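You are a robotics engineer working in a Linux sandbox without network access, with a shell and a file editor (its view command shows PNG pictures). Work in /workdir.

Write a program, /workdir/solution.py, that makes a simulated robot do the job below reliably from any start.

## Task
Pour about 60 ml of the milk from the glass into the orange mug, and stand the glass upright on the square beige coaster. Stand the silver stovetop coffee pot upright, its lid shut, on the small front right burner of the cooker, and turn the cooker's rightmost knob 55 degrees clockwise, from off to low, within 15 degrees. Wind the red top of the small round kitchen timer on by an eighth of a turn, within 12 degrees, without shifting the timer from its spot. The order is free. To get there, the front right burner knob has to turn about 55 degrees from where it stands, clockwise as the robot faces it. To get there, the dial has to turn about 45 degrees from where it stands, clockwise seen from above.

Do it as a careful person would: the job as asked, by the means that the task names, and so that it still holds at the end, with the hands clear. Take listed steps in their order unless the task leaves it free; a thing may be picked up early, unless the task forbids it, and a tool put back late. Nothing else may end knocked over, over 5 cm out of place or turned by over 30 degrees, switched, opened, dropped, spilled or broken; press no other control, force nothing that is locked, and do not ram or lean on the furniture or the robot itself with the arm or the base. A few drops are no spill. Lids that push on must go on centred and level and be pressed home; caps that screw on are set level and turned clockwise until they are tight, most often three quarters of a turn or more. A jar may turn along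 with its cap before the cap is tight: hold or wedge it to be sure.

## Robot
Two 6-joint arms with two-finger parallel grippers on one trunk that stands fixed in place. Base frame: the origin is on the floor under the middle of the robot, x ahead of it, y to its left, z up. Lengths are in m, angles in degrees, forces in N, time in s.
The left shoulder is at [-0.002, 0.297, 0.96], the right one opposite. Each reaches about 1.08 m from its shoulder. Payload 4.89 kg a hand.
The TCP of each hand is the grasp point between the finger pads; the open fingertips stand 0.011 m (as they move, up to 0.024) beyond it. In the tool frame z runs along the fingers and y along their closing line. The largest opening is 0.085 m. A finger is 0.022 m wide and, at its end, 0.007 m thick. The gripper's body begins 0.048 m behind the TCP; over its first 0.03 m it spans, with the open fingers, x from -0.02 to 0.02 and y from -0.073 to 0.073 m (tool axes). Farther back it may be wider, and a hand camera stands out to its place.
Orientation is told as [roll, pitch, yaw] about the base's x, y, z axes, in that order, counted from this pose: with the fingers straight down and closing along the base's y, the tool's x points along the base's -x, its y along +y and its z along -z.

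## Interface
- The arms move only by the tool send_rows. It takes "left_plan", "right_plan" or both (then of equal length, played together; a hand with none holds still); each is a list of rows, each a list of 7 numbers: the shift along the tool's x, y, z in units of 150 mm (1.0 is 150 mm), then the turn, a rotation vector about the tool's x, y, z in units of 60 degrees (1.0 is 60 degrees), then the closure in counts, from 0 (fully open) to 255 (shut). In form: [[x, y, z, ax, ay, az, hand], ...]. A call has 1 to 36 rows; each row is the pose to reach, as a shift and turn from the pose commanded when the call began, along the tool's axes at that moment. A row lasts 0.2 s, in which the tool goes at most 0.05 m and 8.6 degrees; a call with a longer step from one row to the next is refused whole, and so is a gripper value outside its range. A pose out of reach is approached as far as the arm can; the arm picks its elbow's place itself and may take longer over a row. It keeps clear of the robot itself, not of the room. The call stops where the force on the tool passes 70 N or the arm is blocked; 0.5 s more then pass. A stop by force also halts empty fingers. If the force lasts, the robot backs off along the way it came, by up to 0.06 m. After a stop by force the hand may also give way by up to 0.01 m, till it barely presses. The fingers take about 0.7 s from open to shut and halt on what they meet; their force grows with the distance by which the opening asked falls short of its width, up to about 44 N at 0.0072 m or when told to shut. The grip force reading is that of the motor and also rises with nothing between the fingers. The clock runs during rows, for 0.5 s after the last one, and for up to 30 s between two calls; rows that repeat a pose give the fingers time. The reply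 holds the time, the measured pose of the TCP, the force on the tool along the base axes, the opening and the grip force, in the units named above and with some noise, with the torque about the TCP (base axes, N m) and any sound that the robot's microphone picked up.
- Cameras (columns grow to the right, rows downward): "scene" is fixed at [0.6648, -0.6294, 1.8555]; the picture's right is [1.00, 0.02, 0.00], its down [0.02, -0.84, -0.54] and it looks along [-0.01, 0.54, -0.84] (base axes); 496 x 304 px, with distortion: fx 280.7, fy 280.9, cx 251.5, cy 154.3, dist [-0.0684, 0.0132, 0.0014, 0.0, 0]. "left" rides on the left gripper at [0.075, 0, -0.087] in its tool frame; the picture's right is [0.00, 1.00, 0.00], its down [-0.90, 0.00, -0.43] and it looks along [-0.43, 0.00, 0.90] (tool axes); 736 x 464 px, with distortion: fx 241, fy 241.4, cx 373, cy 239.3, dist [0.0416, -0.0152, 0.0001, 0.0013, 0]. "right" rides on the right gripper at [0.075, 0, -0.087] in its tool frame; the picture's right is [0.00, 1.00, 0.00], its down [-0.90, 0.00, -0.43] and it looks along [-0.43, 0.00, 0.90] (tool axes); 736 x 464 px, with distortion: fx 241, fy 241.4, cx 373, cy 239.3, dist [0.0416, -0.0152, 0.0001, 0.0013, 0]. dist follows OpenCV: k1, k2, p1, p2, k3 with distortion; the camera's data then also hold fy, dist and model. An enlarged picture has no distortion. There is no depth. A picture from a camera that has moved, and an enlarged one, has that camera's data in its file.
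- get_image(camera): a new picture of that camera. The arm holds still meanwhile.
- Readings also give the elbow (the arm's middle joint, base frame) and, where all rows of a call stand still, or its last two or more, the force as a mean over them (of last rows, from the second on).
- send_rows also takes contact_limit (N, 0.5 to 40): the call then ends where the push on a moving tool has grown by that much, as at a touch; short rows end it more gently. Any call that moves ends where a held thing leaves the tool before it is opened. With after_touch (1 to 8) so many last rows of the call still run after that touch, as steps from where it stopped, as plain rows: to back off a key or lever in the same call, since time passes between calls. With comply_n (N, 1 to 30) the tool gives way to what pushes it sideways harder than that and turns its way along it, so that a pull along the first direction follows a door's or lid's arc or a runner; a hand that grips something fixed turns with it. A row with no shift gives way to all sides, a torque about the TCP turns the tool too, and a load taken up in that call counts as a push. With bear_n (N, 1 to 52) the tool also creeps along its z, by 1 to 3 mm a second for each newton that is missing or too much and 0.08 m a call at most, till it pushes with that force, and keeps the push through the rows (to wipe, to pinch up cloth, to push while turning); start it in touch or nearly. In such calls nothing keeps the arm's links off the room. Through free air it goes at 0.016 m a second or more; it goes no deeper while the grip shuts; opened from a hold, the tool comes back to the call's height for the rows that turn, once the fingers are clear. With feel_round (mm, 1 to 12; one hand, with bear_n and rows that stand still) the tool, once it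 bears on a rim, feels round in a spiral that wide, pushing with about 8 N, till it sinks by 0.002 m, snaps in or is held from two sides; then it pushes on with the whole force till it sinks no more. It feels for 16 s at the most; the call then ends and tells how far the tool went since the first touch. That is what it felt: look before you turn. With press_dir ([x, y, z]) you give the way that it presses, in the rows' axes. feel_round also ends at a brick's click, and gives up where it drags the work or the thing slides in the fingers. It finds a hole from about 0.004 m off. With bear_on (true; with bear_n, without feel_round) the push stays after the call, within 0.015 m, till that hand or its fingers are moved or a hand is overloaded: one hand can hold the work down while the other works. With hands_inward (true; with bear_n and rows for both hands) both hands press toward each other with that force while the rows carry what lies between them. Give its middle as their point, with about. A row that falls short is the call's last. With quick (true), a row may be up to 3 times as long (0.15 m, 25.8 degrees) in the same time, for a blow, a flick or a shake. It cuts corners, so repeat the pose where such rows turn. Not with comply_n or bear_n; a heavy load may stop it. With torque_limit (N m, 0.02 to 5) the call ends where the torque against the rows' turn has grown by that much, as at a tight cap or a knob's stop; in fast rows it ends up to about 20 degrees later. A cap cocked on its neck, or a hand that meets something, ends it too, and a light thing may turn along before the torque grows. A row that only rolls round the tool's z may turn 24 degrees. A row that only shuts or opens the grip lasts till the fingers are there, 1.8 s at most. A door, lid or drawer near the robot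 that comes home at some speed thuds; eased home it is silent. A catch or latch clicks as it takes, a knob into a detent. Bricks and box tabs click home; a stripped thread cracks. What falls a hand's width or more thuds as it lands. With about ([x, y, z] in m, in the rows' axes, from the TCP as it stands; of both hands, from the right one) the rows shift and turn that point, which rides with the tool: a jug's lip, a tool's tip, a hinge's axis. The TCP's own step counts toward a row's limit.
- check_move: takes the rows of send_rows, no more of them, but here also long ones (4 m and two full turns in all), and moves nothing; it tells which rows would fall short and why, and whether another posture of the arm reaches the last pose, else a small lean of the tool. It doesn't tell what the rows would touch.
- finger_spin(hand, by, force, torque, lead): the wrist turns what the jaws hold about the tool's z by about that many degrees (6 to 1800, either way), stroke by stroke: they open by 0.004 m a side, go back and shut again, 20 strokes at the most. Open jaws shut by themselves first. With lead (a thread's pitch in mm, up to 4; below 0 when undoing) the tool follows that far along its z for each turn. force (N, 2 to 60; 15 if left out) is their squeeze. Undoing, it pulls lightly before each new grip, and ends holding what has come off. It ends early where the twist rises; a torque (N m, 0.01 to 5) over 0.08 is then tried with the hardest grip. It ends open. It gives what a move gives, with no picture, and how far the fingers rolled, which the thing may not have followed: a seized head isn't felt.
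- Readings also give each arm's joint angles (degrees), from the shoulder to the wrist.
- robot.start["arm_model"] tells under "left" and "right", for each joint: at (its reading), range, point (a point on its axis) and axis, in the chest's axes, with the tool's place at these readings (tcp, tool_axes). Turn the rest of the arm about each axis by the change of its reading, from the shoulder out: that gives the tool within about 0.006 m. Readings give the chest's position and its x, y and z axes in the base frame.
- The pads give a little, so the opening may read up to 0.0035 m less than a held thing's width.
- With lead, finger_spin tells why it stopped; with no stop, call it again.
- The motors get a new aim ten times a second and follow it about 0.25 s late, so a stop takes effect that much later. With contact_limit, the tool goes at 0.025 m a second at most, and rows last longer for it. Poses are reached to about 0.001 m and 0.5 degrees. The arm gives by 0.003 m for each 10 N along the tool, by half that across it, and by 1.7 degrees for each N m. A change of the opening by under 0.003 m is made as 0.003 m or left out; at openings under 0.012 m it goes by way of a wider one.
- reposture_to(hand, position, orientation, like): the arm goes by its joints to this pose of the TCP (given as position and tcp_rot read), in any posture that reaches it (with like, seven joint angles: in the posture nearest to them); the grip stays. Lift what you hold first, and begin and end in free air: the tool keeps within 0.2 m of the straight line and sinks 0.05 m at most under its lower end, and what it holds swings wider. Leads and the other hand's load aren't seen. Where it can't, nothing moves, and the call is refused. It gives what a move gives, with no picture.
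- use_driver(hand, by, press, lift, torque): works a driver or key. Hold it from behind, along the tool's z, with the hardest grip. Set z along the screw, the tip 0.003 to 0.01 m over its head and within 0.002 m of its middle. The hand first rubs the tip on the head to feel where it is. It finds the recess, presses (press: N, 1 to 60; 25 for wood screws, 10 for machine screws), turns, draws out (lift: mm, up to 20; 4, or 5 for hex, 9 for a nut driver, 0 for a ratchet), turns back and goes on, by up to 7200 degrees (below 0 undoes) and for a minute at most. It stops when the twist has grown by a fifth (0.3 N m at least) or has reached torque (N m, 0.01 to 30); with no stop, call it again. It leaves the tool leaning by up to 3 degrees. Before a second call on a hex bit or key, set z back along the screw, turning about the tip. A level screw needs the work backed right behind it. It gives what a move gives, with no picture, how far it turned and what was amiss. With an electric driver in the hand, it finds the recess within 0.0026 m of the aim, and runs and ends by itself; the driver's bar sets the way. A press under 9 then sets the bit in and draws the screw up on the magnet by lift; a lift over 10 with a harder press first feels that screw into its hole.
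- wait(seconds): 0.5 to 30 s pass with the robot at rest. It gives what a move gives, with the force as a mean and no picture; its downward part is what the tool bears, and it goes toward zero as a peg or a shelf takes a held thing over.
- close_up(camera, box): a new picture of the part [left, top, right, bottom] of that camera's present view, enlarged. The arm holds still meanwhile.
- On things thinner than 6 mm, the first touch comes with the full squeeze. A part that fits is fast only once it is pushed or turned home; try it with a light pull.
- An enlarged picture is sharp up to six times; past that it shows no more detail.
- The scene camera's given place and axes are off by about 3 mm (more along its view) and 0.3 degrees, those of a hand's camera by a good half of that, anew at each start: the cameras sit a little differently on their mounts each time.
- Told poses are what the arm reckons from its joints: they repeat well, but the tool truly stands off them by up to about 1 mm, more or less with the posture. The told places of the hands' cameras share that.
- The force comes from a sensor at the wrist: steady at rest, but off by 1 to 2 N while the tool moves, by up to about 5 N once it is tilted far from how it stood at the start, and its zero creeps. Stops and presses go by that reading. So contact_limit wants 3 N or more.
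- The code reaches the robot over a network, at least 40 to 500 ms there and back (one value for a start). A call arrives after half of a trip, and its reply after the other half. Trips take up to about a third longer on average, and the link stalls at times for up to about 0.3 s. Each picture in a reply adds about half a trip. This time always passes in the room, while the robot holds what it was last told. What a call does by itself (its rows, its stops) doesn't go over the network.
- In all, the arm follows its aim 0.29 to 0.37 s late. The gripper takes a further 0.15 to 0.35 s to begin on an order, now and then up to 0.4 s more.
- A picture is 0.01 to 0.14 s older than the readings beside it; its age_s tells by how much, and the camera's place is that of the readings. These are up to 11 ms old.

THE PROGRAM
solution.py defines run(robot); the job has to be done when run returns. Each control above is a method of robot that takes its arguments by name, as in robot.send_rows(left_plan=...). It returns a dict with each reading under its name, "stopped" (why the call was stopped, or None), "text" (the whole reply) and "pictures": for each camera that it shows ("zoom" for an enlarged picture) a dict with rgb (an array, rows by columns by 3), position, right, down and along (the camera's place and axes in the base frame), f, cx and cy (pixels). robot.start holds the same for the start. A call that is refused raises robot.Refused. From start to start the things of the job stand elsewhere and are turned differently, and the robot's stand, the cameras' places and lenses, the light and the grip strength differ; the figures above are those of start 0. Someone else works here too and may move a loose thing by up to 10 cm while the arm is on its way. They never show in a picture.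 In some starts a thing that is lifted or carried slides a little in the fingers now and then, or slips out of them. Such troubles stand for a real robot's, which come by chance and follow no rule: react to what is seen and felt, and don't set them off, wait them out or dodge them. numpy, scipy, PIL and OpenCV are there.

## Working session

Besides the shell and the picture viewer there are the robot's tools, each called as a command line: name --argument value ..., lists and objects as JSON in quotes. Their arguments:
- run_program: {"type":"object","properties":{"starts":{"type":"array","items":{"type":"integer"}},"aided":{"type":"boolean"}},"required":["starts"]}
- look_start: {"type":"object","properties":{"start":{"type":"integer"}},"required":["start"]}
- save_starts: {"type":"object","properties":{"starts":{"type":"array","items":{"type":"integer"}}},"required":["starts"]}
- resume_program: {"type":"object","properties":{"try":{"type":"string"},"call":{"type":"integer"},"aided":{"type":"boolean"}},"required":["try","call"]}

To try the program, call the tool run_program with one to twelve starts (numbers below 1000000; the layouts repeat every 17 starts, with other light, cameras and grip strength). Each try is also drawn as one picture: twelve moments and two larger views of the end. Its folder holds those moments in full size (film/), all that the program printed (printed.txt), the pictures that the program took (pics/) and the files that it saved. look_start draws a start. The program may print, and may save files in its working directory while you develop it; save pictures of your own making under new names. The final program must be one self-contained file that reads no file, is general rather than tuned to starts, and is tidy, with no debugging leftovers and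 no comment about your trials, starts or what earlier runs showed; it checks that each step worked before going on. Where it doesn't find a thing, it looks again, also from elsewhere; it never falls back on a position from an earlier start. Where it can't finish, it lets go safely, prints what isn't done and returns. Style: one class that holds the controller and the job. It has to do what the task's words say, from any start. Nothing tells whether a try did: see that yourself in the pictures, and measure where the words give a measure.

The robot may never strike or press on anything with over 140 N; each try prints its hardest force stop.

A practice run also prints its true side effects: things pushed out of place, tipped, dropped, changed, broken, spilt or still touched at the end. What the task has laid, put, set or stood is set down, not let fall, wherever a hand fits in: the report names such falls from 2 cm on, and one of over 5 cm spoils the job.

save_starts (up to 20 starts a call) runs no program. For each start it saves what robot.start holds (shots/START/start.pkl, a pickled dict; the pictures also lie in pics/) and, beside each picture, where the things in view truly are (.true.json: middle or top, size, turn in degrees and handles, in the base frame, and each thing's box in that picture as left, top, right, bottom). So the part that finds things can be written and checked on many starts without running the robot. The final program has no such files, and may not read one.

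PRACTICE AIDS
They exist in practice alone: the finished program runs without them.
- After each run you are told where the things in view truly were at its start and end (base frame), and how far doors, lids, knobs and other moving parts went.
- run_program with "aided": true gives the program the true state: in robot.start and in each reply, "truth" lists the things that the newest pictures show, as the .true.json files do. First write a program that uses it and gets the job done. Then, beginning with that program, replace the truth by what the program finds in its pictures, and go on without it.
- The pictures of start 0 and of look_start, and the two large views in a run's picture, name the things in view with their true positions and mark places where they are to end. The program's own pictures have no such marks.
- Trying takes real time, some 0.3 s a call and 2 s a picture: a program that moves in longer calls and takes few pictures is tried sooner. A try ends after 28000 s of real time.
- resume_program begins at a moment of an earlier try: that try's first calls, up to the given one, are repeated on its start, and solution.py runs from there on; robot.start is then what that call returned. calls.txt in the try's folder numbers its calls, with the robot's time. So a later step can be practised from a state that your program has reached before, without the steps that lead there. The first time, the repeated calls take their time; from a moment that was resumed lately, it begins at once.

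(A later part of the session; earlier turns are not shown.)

run_program --starts '[1,2,3,4,5,6,7,8,9,10,11,12]' --aided true

```text
start 1: the program ran to its end; ended at 9 s after 13 calls; force stops 0; side effects: none; picture: runs/006_start1/film.png
truly, at the start (base frame, m): milk glass middle [0.727, -0.095, 0.96], turned 95.0 degrees; mug middle [0.803, 0.053, 0.958], turned 146.0 degrees; coaster middle [0.507, -0.453, 0.913], turned 115.0 degrees; stovetop coffee pot middle [0.611, 0.072, 0.985], turned -133.0 degrees; front right burner top [0.595, 0.33, 0.928], turned -90.0 degrees; front right burner knob middle [0.955, 0.21, 1.05], turned to 0.0 degrees (shut 0.0, open 165.0); dial middle [0.522, -0.194, 0.958], turned to 0.0 degrees (shut 0.0, open 355.0); kitchen timer middle [0.522, -0.194, 0.927], turned 99.0 degrees; stovetop coffee pot lid middle [0.623, 0.087, 1.065], turned to -0.0 degrees (shut 0.0, open 105.0)
truly, at the end (base frame, m): milk glass middle [0.727, -0.095, 0.96], turned 95.0 degrees; mug middle [0.803, 0.053, 0.958], turned 146.0 degrees; coaster middle [0.507, -0.453, 0.913], turned 115.0 degrees; stovetop coffee pot middle [0.611, 0.072, 0.985], turned -133.0 degrees; front right burner top [0.595, 0.33, 0.928], turned -90.0 degrees; front right burner knob middle [0.955, 0.21, 1.05], turned to 0.0 degrees (shut 0.0, open 165.0); dial middle [0.522, -0.194, 0.958], turned to 0.0 degrees (shut 0.0, open 355.0); kitchen timer middle [0.522, -0.194, 0.927], turned 99.0 degrees; stovetop coffee pot lid middle [0.623, 0.087, 1.065], turned to -0.0 degrees (shut 0.0, open 105.0)
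truly, parts that move: front right burner knob turns from 0 (shut) to 165 (open) degrees: 0 at the start, 0 to 0 on the way, 0 at the end; dial turns from 0 (shut) to 355 (open) degrees: 0 at the start, 0 to 0 on the way, 0 at the end; stovetop coffee pot lid turns from 0 (shut) to 105 (open) degrees: -0 at the start, -0 to -0 on the way, -0 at the end

start 2: the program ran to its end; ended at 4 s after 13 calls; force stops 0; side effects: none; picture: runs/006_start2/film.png
truly, at the start (base frame, m): milk glass middle [0.869, -0.367, 0.96], turned 94.0 degrees; mug middle [0.716, -0.225, 0.958], turned -119.0 degrees; coaster middle [0.515, -0.363, 0.913], turned 155.0 degrees; stovetop coffee pot middle [0.589, 0.018, 0.985], turned 12.0 degrees; front right burner top [0.595, 0.28, 0.928], turned -90.0 degrees; front right burner knob middle [0.955, 0.16, 1.05], turned to 0.0 degrees (shut 0.0, open 165.0); dial middle [0.535, -0.135, 0.958], turned to 0.0 degrees (shut 0.0, open 355.0); kitchen timer middle [0.535, -0.135, 0.927], turned -35.0 degrees; stovetop coffee pot lid middle [0.57, 0.013, 1.065], turned to -0.0 degrees (shut 0.0, open 105.0)
truly, at the end (base frame, m): milk glass middle [0.869, -0.367, 0.96], turned 94.0 degrees; mug middle [0.716, -0.225, 0.958], turned -119.0 degrees; coaster middle [0.515, -0.363, 0.913], turned 155.0 degrees; stovetop coffee pot middle [0.589, 0.018, 0.985], turned 12.0 degrees; front right burner top [0.595, 0.28, 0.928], turned -90.0 degrees; front right burner knob middle [0.955, 0.16, 1.05], turned to 0.0 degrees (shut 0.0, open 165.0); dial middle [0.535, -0.135, 0.958], turned to 0.0 degrees (shut 0.0, open 355.0); kitchen timer middle [0.535, -0.135, 0.927], turned -35.0 degrees; stovetop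 coffee pot lid middle [0.57, 0.013, 1.065], turned to -0.0 degrees (shut 0.0, open 105.0)
truly, parts that move: front right burner knob turns from 0 (shut) to 165 (open) degrees: 0 at the start, 0 to 0 on the way, 0 at the end; dial turns from 0 (shut) to 355 (open) degrees: 0 at the start, 0 to 0 on the way, 0 at the end; stovetop coffee pot lid turns from 0 (shut) to 105 (open) degrees: -0 at the start, -0 to -0 on the way, -0 at the end

start 3: the program ran to its end; ended at 3 s after 14 calls; force stops 0; side effects: none; picture: runs/006_start3/film.png
truly, at the start (base frame, m): milk glass middle [0.624, -0.113, 0.96], turned 28.0 degrees; mug middle [0.792, -0.163, 0.958], turned -17.0 degrees; coaster middle [0.448, -0.411, 0.913], turned 17.0 degrees; stovetop coffee pot middle [0.568, 0.049, 0.985], turned -149.0 degrees; front right burner top [0.545, 0.33, 0.928], turned -90.0 degrees; front right burner knob middle [0.905, 0.21, 1.05], turned to 0.0 degrees (shut 0.0, open 165.0); dial middle [0.471, -0.215, 0.958], turned to 0.0 degrees (shut 0.0, open 355.0); kitchen timer middle [0.471, -0.215, 0.927], turned -29.0 degrees; stovetop coffee pot lid middle [0.583, 0.061, 1.065], turned to -0.0 degrees (shut 0.0, open 105.0); salt shaker middle [0.788, -0.4, 0.944], turned 90.0 degrees
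truly, at the end (base frame, m): milk glass middle [0.624, -0.113, 0.96], turned 28.0 degrees; mug middle [0.792, -0.163, 0.958], turned -17.0 degrees; coaster middle [0.448, -0.411, 0.913], turned 17.0 degrees; stovetop coffee pot middle [0.568, 0.049, 0.985], turned -149.0 degrees; front right burner top [0.545, 0.33, 0.928], turned -90.0 degrees; front right burner knob middle [0.905, 0.21, 1.05], turned to 0.0 degrees (shut 0.0, open 165.0); dial middle [0.471, -0.215, 0.958], turned to 0.0 degrees (shut 0.0, open 355.0); kitchen timer middle [0.471, -0.215, 0.927], turned -29.0 degrees; stovetop coffee pot lid middle [0.583, 0.061, 1.065], turned to -0.0 degrees (shut 0.0, open 105.0)
truly, parts that move: front right burner knob turns from 0 (shut) to 165 (open) degrees: 0 at the start, 0 to 0 on the way, 0 at the end; dial turns from 0 (shut) to 355 (open) degrees: 0 at the start, 0 to 0 on the way, 0 at the end; stovetop coffee pot lid turns from 0 (shut) to 105 (open) degrees: -0 at the start, -0 to -0 on the way, -0 at the end

start 4: the program ran to its end; ended at 5 s after 14 calls; force stops 0; side effects: none; picture: runs/006_start4/film.png
truly, at the start (base frame, m): milk glass middle [0.934, -0.18, 0.96], turned -62.0 degrees; mug middle [0.649, -0.204, 0.958], turned -111.0 degrees; coaster middle [0.701, -0.445, 0.913], turned 77.0 degrees; stovetop coffee pot middle [0.67, 0.09, 0.985], turned 7.0 degrees; front right burner top [0.645, 0.33, 0.928], turned -90.0 degrees; front right burner knob middle [1.005, 0.21, 1.05], turned to 0.0 degrees (shut 0.0, open 165.0); dial middle [0.545, -0.075, 0.958], turned to 0.0 degrees (shut 0.0, open 355.0); kitchen timer middle [0.545, -0.075, 0.927], turned -96.0 degrees; stovetop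 coffee pot lid middle [0.651, 0.086, 1.065], turned to -0.0 degrees (shut 0.0, open 105.0); salt shaker middle [0.795, -0.4, 0.944], turned 90.0 degrees
truly, at the end (base frame, m): milk glass middle [0.934, -0.18, 0.96], turned -62.0 degrees; mug middle [0.649, -0.204, 0.958], turned -111.0 degrees; coaster middle [0.701, -0.445, 0.913], turned 77.0 degrees; stovetop coffee pot middle [0.67, 0.09, 0.985], turned 7.0 degrees; front right burner top [0.645, 0.33, 0.928], turned -90.0 degrees; front right burner knob middle [1.005, 0.21, 1.05], turned to 0.0 degrees (shut 0.0, open 165.0); dial middle [0.545, -0.075, 0.958], turned to 0.0 degrees (shut 0.0, open 355.0); kitchen timer middle [0.545, -0.075, 0.927], turned -96.0 degrees; stovetop coffee pot lid middle [0.651, 0.086, 1.065], turned to -0.0 degrees (shut 0.0, open 105.0)
truly, parts that move: front right burner knob turns from 0 (shut) to 165 (open) degrees: 0 at the start, 0 to 0 on the way, 0 at the end; dial turns from 0 (shut) to 355 (open) degrees: 0 at the start, 0 to 0 on the way, 0 at the end; stovetop coffee pot lid turns from 0 (shut) to 105 (open) degrees: -0 at the start, -0 to -0 on the way, -0 at the end

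start 5: the program ran to its end; ended at 3 s after 13 calls; force stops 0; side effects: none; picture: runs/006_start5/film.png
truly, at the start (base frame, m): milk glass middle [0.682, -0.489, 0.96], turned 84.0 degrees; mug middle [0.852, -0.066, 0.958], turned -114.0 degrees; coaster middle [0.892, -0.374, 0.913], turned 13.0 degrees; stovetop coffee pot middle [0.665, -0.054, 0.985], turned -134.0 degrees; front right burner top [0.595, 0.23, 0.928], turned -90.0 degrees; front right burner knob middle [0.955, 0.11, 1.05], turned to 0.0 degrees (shut 0.0, open 165.0); dial middle [0.514, -0.138, 0.958], turned to 0.0 degrees (shut 0.0, open 355.0); kitchen timer middle [0.514, -0.138, 0.927], turned 102.0 degrees; stovetop coffee pot lid middle [0.677, -0.039, 1.065], turned to -0.0 degrees (shut 0.0, open 105.0)
truly, at the end (base frame, m): milk glass middle [0.682, -0.489, 0.96], turned 84.0 degrees; mug middle [0.852, -0.066, 0.958], turned -114.0 degrees; coaster middle [0.892, -0.374, 0.913], turned 13.0 degrees; stovetop coffee pot middle [0.665, -0.054, 0.985], turned -134.0 degrees; front right burner top [0.595, 0.23, 0.928], turned -90.0 degrees; front right burner knob middle [0.955, 0.11, 1.05], turned to 0.0 degrees (shut 0.0, open 165.0); dial middle [0.514, -0.138, 0.958], turned to 0.0 degrees (shut 0.0, open 355.0); kitchen timer middle [0.514, -0.138, 0.927], turned 102.0 degrees; stovetop coffee pot lid middle [0.677, -0.039, 1.065], turned to -0.0 degrees (shut 0.0, open 105.0)
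truly, parts that move: front right burner knob turns from 0 (shut) to 165 (open) degrees: 0 at the start, 0 to 0 on the way, 0 at the end; dial turns from 0 (shut) to 355 (open) degrees: 0 at the start, 0 to 0 on the way, 0 at the end; stovetop coffee pot lid turns from 0 (shut) to 105 (open) degrees: -0 at the start, -0 to -0 on the way, -0 at the end

start 6: the program ran to its end; ended at 4 s after 13 calls; force stops 0; side effects: none; picture: runs/006_start6/film.png
truly, at the start (base frame, m): milk glass middle [0.903, -0.41, 0.96], turned -80.0 degrees; mug middle [0.951, -0.041, 0.958], turned 33.0 degrees; coaster middle [0.663, -0.445, 0.913], turned 139.0 degrees; stovetop coffee pot middle [0.643, -0.007, 0.985], turned -50.0 degrees; front right burner top [0.645, 0.28, 0.928], turned -90.0 degrees; front right burner knob middle [1.005, 0.16, 1.05], turned to 0.0 degrees (shut 0.0, open 165.0); dial middle [0.6, -0.172, 0.958], turned to 0.0 degrees (shut 0.0, open 355.0); kitchen timer middle [0.6, -0.172, 0.927], turned -1.0 degrees; stovetop coffee pot lid middle [0.63, 0.007, 1.065], turned to -0.0 degrees (shut 0.0, open 105.0)
truly, at the end (base frame, m): milk glass middle [0.903, -0.41, 0.96], turned -80.0 degrees; mug middle [0.951, -0.041, 0.958], turned 33.0 degrees; coaster middle [0.663, -0.445, 0.913], turned 139.0 degrees; stovetop coffee pot middle [0.643, -0.007, 0.985], turned -50.0 degrees; front right burner top [0.645, 0.28, 0.928], turned -90.0 degrees; front right burner knob middle [1.005, 0.16, 1.05], turned to 0.0 degrees (shut 0.0, open 165.0); dial middle [0.6, -0.172, 0.958], turned to 0.0 degrees (shut 0.0, open 355.0); kitchen timer middle [0.6, -0.172, 0.927], turned -1.0 degrees; stovetop coffee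 pot lid middle [0.63, 0.007, 1.065], turned to -0.0 degrees (shut 0.0, open 105.0)
truly, parts that move: front right burner knob turns from 0 (shut) to 165 (open) degrees: 0 at the start, 0 to 0 on the way, 0 at the end; dial turns from 0 (shut) to 355 (open) degrees: 0 at the start, 0 to 0 on the way, 0 at the end; stovetop coffee pot lid turns from 0 (shut) to 105 (open) degrees: -0 at the start, -0 to -0 on the way, -0 at the end

start 7: the program ran to its end; ended at 6 s after 13 calls; force stops 0; side effects: none; picture: runs/006_start7/film.png
truly, at the start (base frame, m): milk glass middle [0.812, -0.161, 0.96], turned -160.0 degrees; mug middle [0.842, 0.014, 0.958], turned 163.0 degrees; coaster middle [0.609, -0.267, 0.913], turned 180.0 degrees; stovetop coffee pot middle [0.677, 0.071, 0.985], turned 1.0 degrees; front right burner top [0.645, 0.33, 0.928], turned -90.0 degrees; front right burner knob middle [1.005, 0.21, 1.05], turned to 0.0 degrees (shut 0.0, open 165.0); dial middle [0.581, -0.129, 0.958], turned to 0.0 degrees (shut 0.0, open 355.0); kitchen timer middle [0.581, -0.129, 0.927], turned 101.0 degrees; stovetop coffee pot lid middle [0.658, 0.069, 1.065], turned to -0.0 degrees (shut 0.0, open 105.0); carrot end middle [0.564, -0.699, 0.925], turned 180.0 degrees; scrap dish middle [0.58, -0.7, 0.931], turned -180.0 degrees; celery end middle [0.589, -0.687, 0.924], turned -180.0 degrees; lemon rind middle [0.586, -0.712, 0.924], turned -178.0 degrees
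truly, at the end (base frame, m): milk glass middle [0.812, -0.161, 0.96], turned -160.0 degrees; mug middle [0.842, 0.014, 0.958], turned 163.0 degrees; coaster middle [0.609, -0.267, 0.913], turned 180.0 degrees; stovetop coffee pot middle [0.677, 0.071, 0.985], turned 1.0 degrees; front right burner top [0.645, 0.33, 0.928], turned -90.0 degrees; front right burner knob middle [1.005, 0.21, 1.05], turned to 0.0 degrees (shut 0.0, open 165.0); dial middle [0.581, -0.129, 0.958], turned to 0.0 degrees (shut 0.0, open 355.0); kitchen timer middle [0.581, -0.129, 0.927], turned 101.0 degrees; stovetop coffee pot lid middle [0.658, 0.069, 1.065], turned to -0.0 degrees (shut 0.0, open 105.0)
truly, parts that move: front right burner knob turns from 0 (shut) to 165 (open) degrees: 0 at the start, 0 to 0 on the way, 0 at the end; dial turns from 0 (shut) to 355 (open) degrees: 0 at the start, 0 to 0 on the way, 0 at the end; stovetop coffee pot lid turns from 0 (shut) to 105 (open) degrees: -0 at the start, -0 to -0 on the way, -0 at the end

start 8: the program ran to its end; ended at 3 s after 13 calls; force stops 0; side effects: none; picture: runs/006_start8/film.png
truly, at the start (base frame, m): milk glass middle [0.801, -0.211, 0.96], turned -50.0 degrees; mug middle [0.871, -0.048, 0.958], turned -173.0 degrees; coaster middle [0.555, -0.429, 0.913], turned 51.0 degrees; stovetop coffee pot middle [0.673, 0.05, 0.985], turned 108.0 degrees; front right burner top [0.595, 0.33, 0.928], turned -90.0 degrees; front right burner knob middle [0.955, 0.21, 1.05], turned to 0.0 degrees (shut 0.0, open 165.0); dial middle [0.53, -0.089, 0.958], turned to 0.0 degrees (shut 0.0, open 355.0); kitchen timer middle [0.53, -0.089, 0.927], turned -151.0 degrees; stovetop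 coffee pot lid middle [0.681, 0.032, 1.065], turned to -0.0 degrees (shut 0.0, open 105.0)
truly, at the end (base frame, m): milk glass middle [0.801, -0.211, 0.96], turned -50.0 degrees; mug middle [0.871, -0.048, 0.958], turned -173.0 degrees; coaster middle [0.555, -0.429, 0.913], turned 51.0 degrees; stovetop coffee pot middle [0.673, 0.05, 0.985], turned 108.0 degrees; front right burner top [0.595, 0.33, 0.928], turned -90.0 degrees; front right burner knob middle [0.955, 0.21, 1.05], turned to 0.0 degrees (shut 0.0, open 165.0); dial middle [0.53, -0.089, 0.958], turned to 0.0 degrees (shut 0.0, open 355.0); kitchen timer middle [0.53, -0.089, 0.927], turned -151.0 degrees; stovetop coffee pot lid middle [0.681, 0.032, 1.065], turned to -0.0 degrees (shut 0.0, open 105.0)
truly, parts that move: front right burner knob turns from 0 (shut) to 165 (open) degrees: 0 at the start, 0 to 0 on the way, 0 at the end; dial turns from 0 (shut) to 355 (open) degrees: 0 at the start, 0 to 0 on the way, 0 at the end; stovetop coffee pot lid turns from 0 (shut) to 105 (open) degrees: -0 at the start, -0 to -0 on the way, -0 at the end

start 9: the program ran to its end; ended at 5 s after 14 calls; force stops 0; side effects: none; picture: runs/006_start9/film.png
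truly, at the start (base frame, m): milk glass middle [0.689, -0.135, 0.96], turned 137.0 degrees; mug middle [0.869, 0.0, 0.958], turned 123.0 degrees; coaster middle [0.617, -0.39, 0.913], turned -17.0 degrees; stovetop coffee pot middle [0.695, 0.083, 0.985], turned 149.0 degrees; front right burner top [0.645, 0.33, 0.928], turned -90.0 degrees; front right burner knob middle [1.005, 0.21, 1.05], turned to 0.0 degrees (shut 0.0, open 165.0); dial middle [0.573, -0.145, 0.958], turned to 0.0 degrees (shut 0.0, open 355.0); kitchen timer middle [0.573, -0.145, 0.927], turned -173.0 degrees; stovetop coffee pot lid middle [0.712, 0.074, 1.065], turned to -0.0 degrees (shut 0.0, open 105.0); salt shaker middle [0.8, -0.4, 0.944], turned 90.0 degrees
truly, at the end (base frame, m): milk glass middle [0.689, -0.135, 0.96], turned 137.0 degrees; mug middle [0.869, 0.0, 0.958], turned 123.0 degrees; coaster middle [0.617, -0.39, 0.913], turned -17.0 degrees; stovetop coffee pot middle [0.695, 0.083, 0.985], turned 149.0 degrees; front right burner top [0.645, 0.33, 0.928], turned -90.0 degrees; front right burner knob middle [1.005, 0.21, 1.05], turned to 0.0 degrees (shut 0.0, open 165.0); dial middle [0.573, -0.145, 0.958], turned to 0.0 degrees (shut 0.0, open 355.0); kitchen timer middle [0.573, -0.145, 0.927], turned -173.0 degrees; stovetop coffee pot lid middle [0.712, 0.074, 1.065], turned to -0.0 degrees (shut 0.0, open 105.0)
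truly, parts that move: front right burner knob turns from 0 (shut) to 165 (open) degrees: 0 at the start, 0 to 0 on the way, 0 at the end; dial turns from 0 (shut) to 355 (open) degrees: 0 at the start, 0 to 0 on the way, 0 at the end; stovetop coffee pot lid turns from 0 (shut) to 105 (open) degrees: -0 at the start, -0 to -0 on the way, -0 at the end

start 10: the program ran to its end; ended at 5 s after 13 calls; force stops 0; side effects: none; picture: runs/006_start10/film.png
truly, at the start (base frame, m): milk glass middle [0.722, -0.254, 0.96], turned -16.0 degrees; mug middle [0.727, 0.042, 0.958], turned 120.0 degrees; coaster middle [0.568, -0.451, 0.913], turned -141.0 degrees; stovetop coffee pot middle [0.49, 0.061, 0.985], turned -125.0 degrees; front right burner top [0.545, 0.33, 0.928], turned -90.0 degrees; front right burner knob middle [0.905, 0.21, 1.05], turned to 0.0 degrees (shut 0.0, open 165.0); dial middle [0.453, -0.107, 0.958], turned to 0.0 degrees (shut 0.0, open 355.0); kitchen timer middle [0.453, -0.107, 0.927], turned 11.0 degrees; stovetop coffee pot lid middle [0.5, 0.078, 1.065], turned to -0.0 degrees (shut 0.0, open 105.0)
truly, at the end (base frame, m): milk glass middle [0.722, -0.254, 0.96], turned -16.0 degrees; mug middle [0.727, 0.042, 0.958], turned 120.0 degrees; coaster middle [0.568, -0.451, 0.913], turned -141.0 degrees; stovetop coffee pot middle [0.49, 0.061, 0.985], turned -125.0 degrees; front right burner top [0.545, 0.33, 0.928], turned -90.0 degrees; front right burner knob middle [0.905, 0.21, 1.05], turned to 0.0 degrees (shut 0.0, open 165.0); dial middle [0.453, -0.107, 0.958], turned to 0.0 degrees (shut 0.0, open 355.0); kitchen timer middle [0.453, -0.107, 0.927], turned 11.0 degrees; stovetop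 coffee pot lid middle [0.5, 0.078, 1.065], turned to -0.0 degrees (shut 0.0, open 105.0)
truly, parts that move: front right burner knob turns from 0 (shut) to 165 (open) degrees: 0 at the start, 0 to 0 on the way, 0 at the end; dial turns from 0 (shut) to 355 (open) degrees: 0 at the start, 0 to 0 on the way, 0 at the end; stovetop coffee pot lid turns from 0 (shut) to 105 (open) degrees: -0 at the start, -0 to -0 on the way, -0 at the end

start 11: the program ran to its end; ended at 10 s after 13 calls; force stops 0; side effects: none; picture: runs/006_start11/film.png
truly, at the start (base frame, m): milk glass middle [0.742, -0.479, 0.96], turned -91.0 degrees; mug middle [0.936, -0.179, 0.958], turned 173.0 degrees; coaster middle [0.677, -0.318, 0.913], turned -23.0 degrees; stovetop coffee pot middle [0.866, 0.035, 0.985], turned 13.0 degrees; front right burner top [0.645, 0.28, 0.928], turned -90.0 degrees; front right burner knob middle [1.005, 0.16, 1.05], turned to 0.0 degrees (shut 0.0, open 165.0); dial middle [0.623, -0.006, 0.958], turned to 0.0 degrees (shut 0.0, open 355.0); kitchen timer middle [0.623, -0.006, 0.927], turned -60.0 degrees
truly, at the end (base frame, m): milk glass middle [0.742, -0.479, 0.96], turned -91.0 degrees; mug middle [0.936, -0.179, 0.958], turned 173.0 degrees; coaster middle [0.677, -0.318, 0.913], turned -23.0 degrees; stovetop coffee pot middle [0.866, 0.035, 0.985], turned 13.0 degrees; front right burner top [0.645, 0.28, 0.928], turned -90.0 degrees; front right burner knob middle [1.005, 0.16, 1.05], turned to 0.0 degrees (shut 0.0, open 165.0); dial middle [0.623, -0.006, 0.958], turned to 0.0 degrees (shut 0.0, open 355.0); kitchen timer middle [0.623, -0.006, 0.927], turned -60.0 degrees
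truly, parts that move: front right burner knob turns from 0 (shut) to 165 (open) degrees: 0 at the start, 0 to 0 on the way, 0 at the end; dial turns from 0 (shut) to 355 (open) degrees: 0 at the start, 0 to 0 on the way, 0 at the end

start 12: the program ran to its end; ended at 7 s after 13 calls; force stops 0; side effects: none; picture: runs/006_start12/film.png
truly, at the start (base frame, m): milk glass middle [0.586, -0.434, 0.96], turned 97.0 degrees; mug middle [0.903, -0.143, 0.958], turned 26.0 degrees; coaster middle [0.712, -0.213, 0.913], turned 97.0 degrees; stovetop coffee pot middle [0.704, 0.043, 0.985], turned 67.0 degrees; front right burner top [0.595, 0.33, 0.928], turned -90.0 degrees; front right burner knob middle [0.955, 0.21, 1.05], turned to 0.0 degrees (shut 0.0, open 165.0); dial middle [0.519, -0.099, 0.958], turned to 0.0 degrees (shut 0.0, open 355.0); kitchen timer middle [0.519, -0.099, 0.927], turned 148.0 degrees; stovetop coffee pot lid middle [0.698, 0.025, 1.065], turned to -0.0 degrees (shut 0.0, open 105.0)
truly, at the end (base frame, m): milk glass middle [0.586, -0.434, 0.96], turned 97.0 degrees; mug middle [0.903, -0.143, 0.958], turned 26.0 degrees; coaster middle [0.712, -0.213, 0.913], turned 97.0 degrees; stovetop coffee pot middle [0.704, 0.043, 0.985], turned 67.0 degrees; front right burner top [0.595, 0.33, 0.928], turned -90.0 degrees; front right burner knob middle [0.955, 0.21, 1.05], turned to 0.0 degrees (shut 0.0, open 165.0); dial middle [0.519, -0.099, 0.958], turned to 0.0 degrees (shut 0.0, open 355.0); kitchen timer middle [0.519, -0.099, 0.927], turned 148.0 degrees; stovetop coffee pot lid middle [0.698, 0.025, 1.065], turned to -0.0 degrees (shut 0.0, open 105.0)
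truly, parts that move: front right burner knob turns from 0 (shut) to 165 (open) degrees: 0 at the start, 0 to 0 on the way, 0 at the end; dial turns from 0 (shut) to 355 (open) degrees: 0 at the start, 0 to 0 on the way, 0 at the end; stovetop coffee pot lid turns from 0 (shut) to 105 (open) degrees: -0 at the start, -0 to -0 on the way, -0 at the end
```

```bash
ls /workdir/runs
```

```text
002_start0
003_start0
004_start0
005_start0
006_start1
006_start10
006_start11
006_start12
006_start2
006_start3
006_start4
006_start5
006_start6
006_start7
006_start8
006_start9
```

```bash
cd /workdir; ls; ls dev runs; cat dev/p_head.py
```

```text
dev
pics
runs
shots
solution.py
start0
dev:
base.py
geo.py
kin.py
mont.py
p_ctl.py
p_head.py
plan_test.py
x_exp1.py
x_survey.py
x_truth.py

runs:
002_start0
003_start0
004_start0
005_start0
006_start1
006_start10
006_start11
006_start12
006_start2
006_start3
006_start4
006_start5
006_start6
006_start7
006_start8
006_start9
"""Pour milk, put the coffee pot on the burner, turn the knob to low and wind the timer."""
import cv2
import numpy as np
from scipy.spatial.transform import Rotation

UP = np.array([0.0, 0.0, 1.0])
HANDS = ("left", "right")
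FINGERS_DOWN = np.diag([-1.0, 1.0, -1.0])
FINGERS_AHEAD = np.array([[0.0, 0.0, 1.0], [0.0, -1.0, 0.0], [1.0, 0.0, 0.0]])
OPEN = 0.085

# The job.
POUR_ML = 60.0
KNOB_TURN = 55.0
TIMER_TURN = 45.0

# The arm's links.
UPPER_ARM, FOREARM, WRIST_OFFSET, WRIST_LINK, TOOL_LENGTH = 0.425, 0.392, 0.134, 0.1, 0.242

# The furniture, as boxes whose x and y count from the middle of the front right burner.
COUNTER, BURNER_TOP = 0.91, 0.928
FURNITURE = np.array([
    [[-0.14, -2.0, 0.0], [1.0, 2.0, COUNTER]],
    [[-0.24, -0.19, 0.0], [0.45, 0.57, 0.92]],
    [[-0.09, -0.1, 0.0], [0.33, 0.48, BURNER_TOP]],
    [[0.365, -0.195, 0.0], [0.6, 0.575, 1.155]],
    [[0.345, -0.05, 1.025], [0.6, 0.53, 1.075]],
    [[0.44, -2.0, 0.0], [1.0, 2.0, 1.3]],
    [[0.3, -2.0, 1.32], [1.0, 2.0, 2.5]],
    [[-1.0, -2.0, 0.0], [1.0, -0.93, 0.97]],
    [[-1.0, -2.0, 0.0], [1.0, -1.2, 2.5]]])
KNOB_FROM_BURNER = np.array([0.347, -0.12, 0.122])

# The loose things, as upright cylinders (x, y, radius, foot, top); a handle lies along x.
SOLIDS = {
    "glass": [(0, 0, 0.034, 0, 0.1)],
    "mug": [(0, 0, 0.04, 0, 0.095), (0.052, 0, 0.009, 0.012, 0.087), (0.07, 0, 0.009, 0.015, 0.084)],
    "pot": [(0, 0, 0.05, 0, 0.025), (0, 0, 0.045, 0.025, 0.125), (0, 0, 0.051, 0.125, 0.158),
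            (0, -0.027, 0.011, 0.158, 0.178), (0.062, 0, 0.009, 0.13, 0.152), (0.079, 0, 0.009, 0.085, 0.15)],
    "timer": [(0, 0, 0.031, 0, 0.063)],
    "coaster": [(0, 0, 0.06, 0, 0.007)],
    "shaker": [(0, 0, 0.022, 0, 0.07)]}
GLASS_TOP, GLASS_FLOOR, MUG_TOP, COASTER_TOP = 0.1, 0.007, 0.095, 0.007
POT_WAIST, DIAL_GRIP, GLASS_GRIP = 0.068, 0.058, 0.046


def spin(axis, degrees):
    """Rotation matrix, or a stack of them, about an axis."""
    angle = np.radians(np.asarray(degrees, float))[..., None]
    return Rotation.from_rotvec(angle * np.asarray(axis, float)).as_matrix()


def heading(degrees):
    angle = np.radians(np.asarray(degrees, float))
    return np.stack([np.cos(angle), np.sin(angle), np.zeros_like(angle)], -1)


def frame(position, axes=np.eye(3)):
    """Homogeneous pose, or a stack of them."""
    position, axes = np.asarray(position, float), np.asarray(axes, float)
    pose = np.zeros(np.broadcast_shapes(position.shape[:-1], axes.shape[:-2]) + (4, 4))
    pose[..., :3, :3], pose[..., :3, 3], pose[..., 3, 3] = axes, position, 1.0
    return pose


def shifted(pose, by):
    return frame(pose[..., :3, 3] + by, pose[..., :3, :3])


def backed(pose, by):
    """The pose drawn back along the fingers."""
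    return shifted(pose, -by * pose[..., :3, 2])


def apply(pose, points):
    return points @ np.swapaxes(pose[..., :3, :3], -1, -2) + pose[..., None, :3, 3]


def side_axes(azimuth, pitch):
    """Tool axes with the camera on top and the fingers pointing along the azimuth, pitched down."""
    return spin(UP, azimuth) @ spin([0, 1, 0], pitch) @ FINGERS_AHEAD


def line(start, goal, step=0.04, turn=7.5, eased=False):
    """Poses along the straight way from start (left out) to goal."""
    shift = goal[:3, 3] - start[:3, 3]
    twist = Rotation.from_matrix(start[:3, :3].T @ goal[:3, :3]).as_rotvec()
    rows = max(np.linalg.norm(shift) / step, np.degrees(np.linalg.norm(twist)) / turn)
    count = int(np.ceil(rows * np.pi / 2 + 1 if eased else max(rows, 1)))
    share = np.arange(1, count + 1)[:, None] / count
    if eased:
        share = (1 - np.cos(np.pi * share)) / 2
    return frame(start[:3, 3] + share * shift, start[:3, :3] @ Rotation.from_rotvec(share * twist).as_matrix())


def through(poses, **pace):
    return np.concatenate([line(a, b, **pace) for a, b in zip(poses, poses[1:])])


def inner_radius(height):
    return 0.0266 + 0.05 * height


def outer_radius(height):
    return 0.0288 + 0.047 * height


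def milk_at_level(level):
    """Millilitres in the upright glass when the milk stands this high over its foot."""
    low, high = inner_radius(GLASS_FLOOR), inner_radius(level)
    return 1e6 * np.pi * (level - GLASS_FLOOR) * (low * low + low * high + high * high) / 3


def tilt_that_keeps(millilitres):
    """The tilt at which the glass holds just this much."""
    tilts = np.arange(88.0, 4.0, -0.5)
    slab = (GLASS_TOP - GLASS_FLOOR) / 100
    height = GLASS_FLOOR + slab * (np.arange(100) + 0.5)
    radius = inner_radius(height)
    chord = inner_radius(GLASS_TOP) - (GLASS_TOP - height) / np.tan(np.radians(tilts))[:, None]
    angle = np.arccos(np.clip(chord / radius, -1, 1))
    kept = 1e6 * slab * (radius ** 2 * (angle - np.sin(2 * angle) / 2)).sum(1)
    return float(np.interp(millilitres, kept, tilts))


def hand_balls(gap):
    """The hand as balls (x, y, z, radius) in the tool frame."""
    half, reach = gap / 2, 0.013 * (1 - (gap / OPEN) ** 2)
    balls = [(0.075, 0, -0.097, 0.025), (0.05, 0, -0.122, 0.018), (0, 0, -0.095, 0.038), (0, 0, -0.125, 0.04)]
    for side in (-1, 1):
        balls += [(x, side * (half + 0.004), z + reach, 0.005) for x in (-0.007, 0.007) for z in (0.007, -0.003, -0.013)]
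        balls += [(0, side * (half + 0.009), reach - 0.024, 0.013), (0, side * (half + 0.02), reach - 0.039, 0.015),
                  (0, side * (half / 2 + 0.042), -0.06, 0.015), (0, side * 0.058, -0.083, 0.016)]
        balls += [(x, side * (half / 2 + 0.012), -0.056, 0.011) for x in (-0.01, 0.01)]
    return np.array(balls)


def load_balls(name):
    """A carried thing as small balls on its surface, in its own frame."""
    balls = []
    for x, y, radius, foot, top in SOLIDS[name]:
        for z in np.linspace(foot, top, int((top - foot) / (0.0125 if name == "glass" else 0.03)) + 2):
            if radius < 0.015:
                balls.append([[x, y, z, radius]])
            else:
                ring = heading(np.arange(0, 360, 22.5)) * (outer_radius(z) if name == "glass" else radius)
                balls.append(np.c_[ring + [x, y, z], np.zeros(len(ring))])
    return np.concatenate(balls)
```

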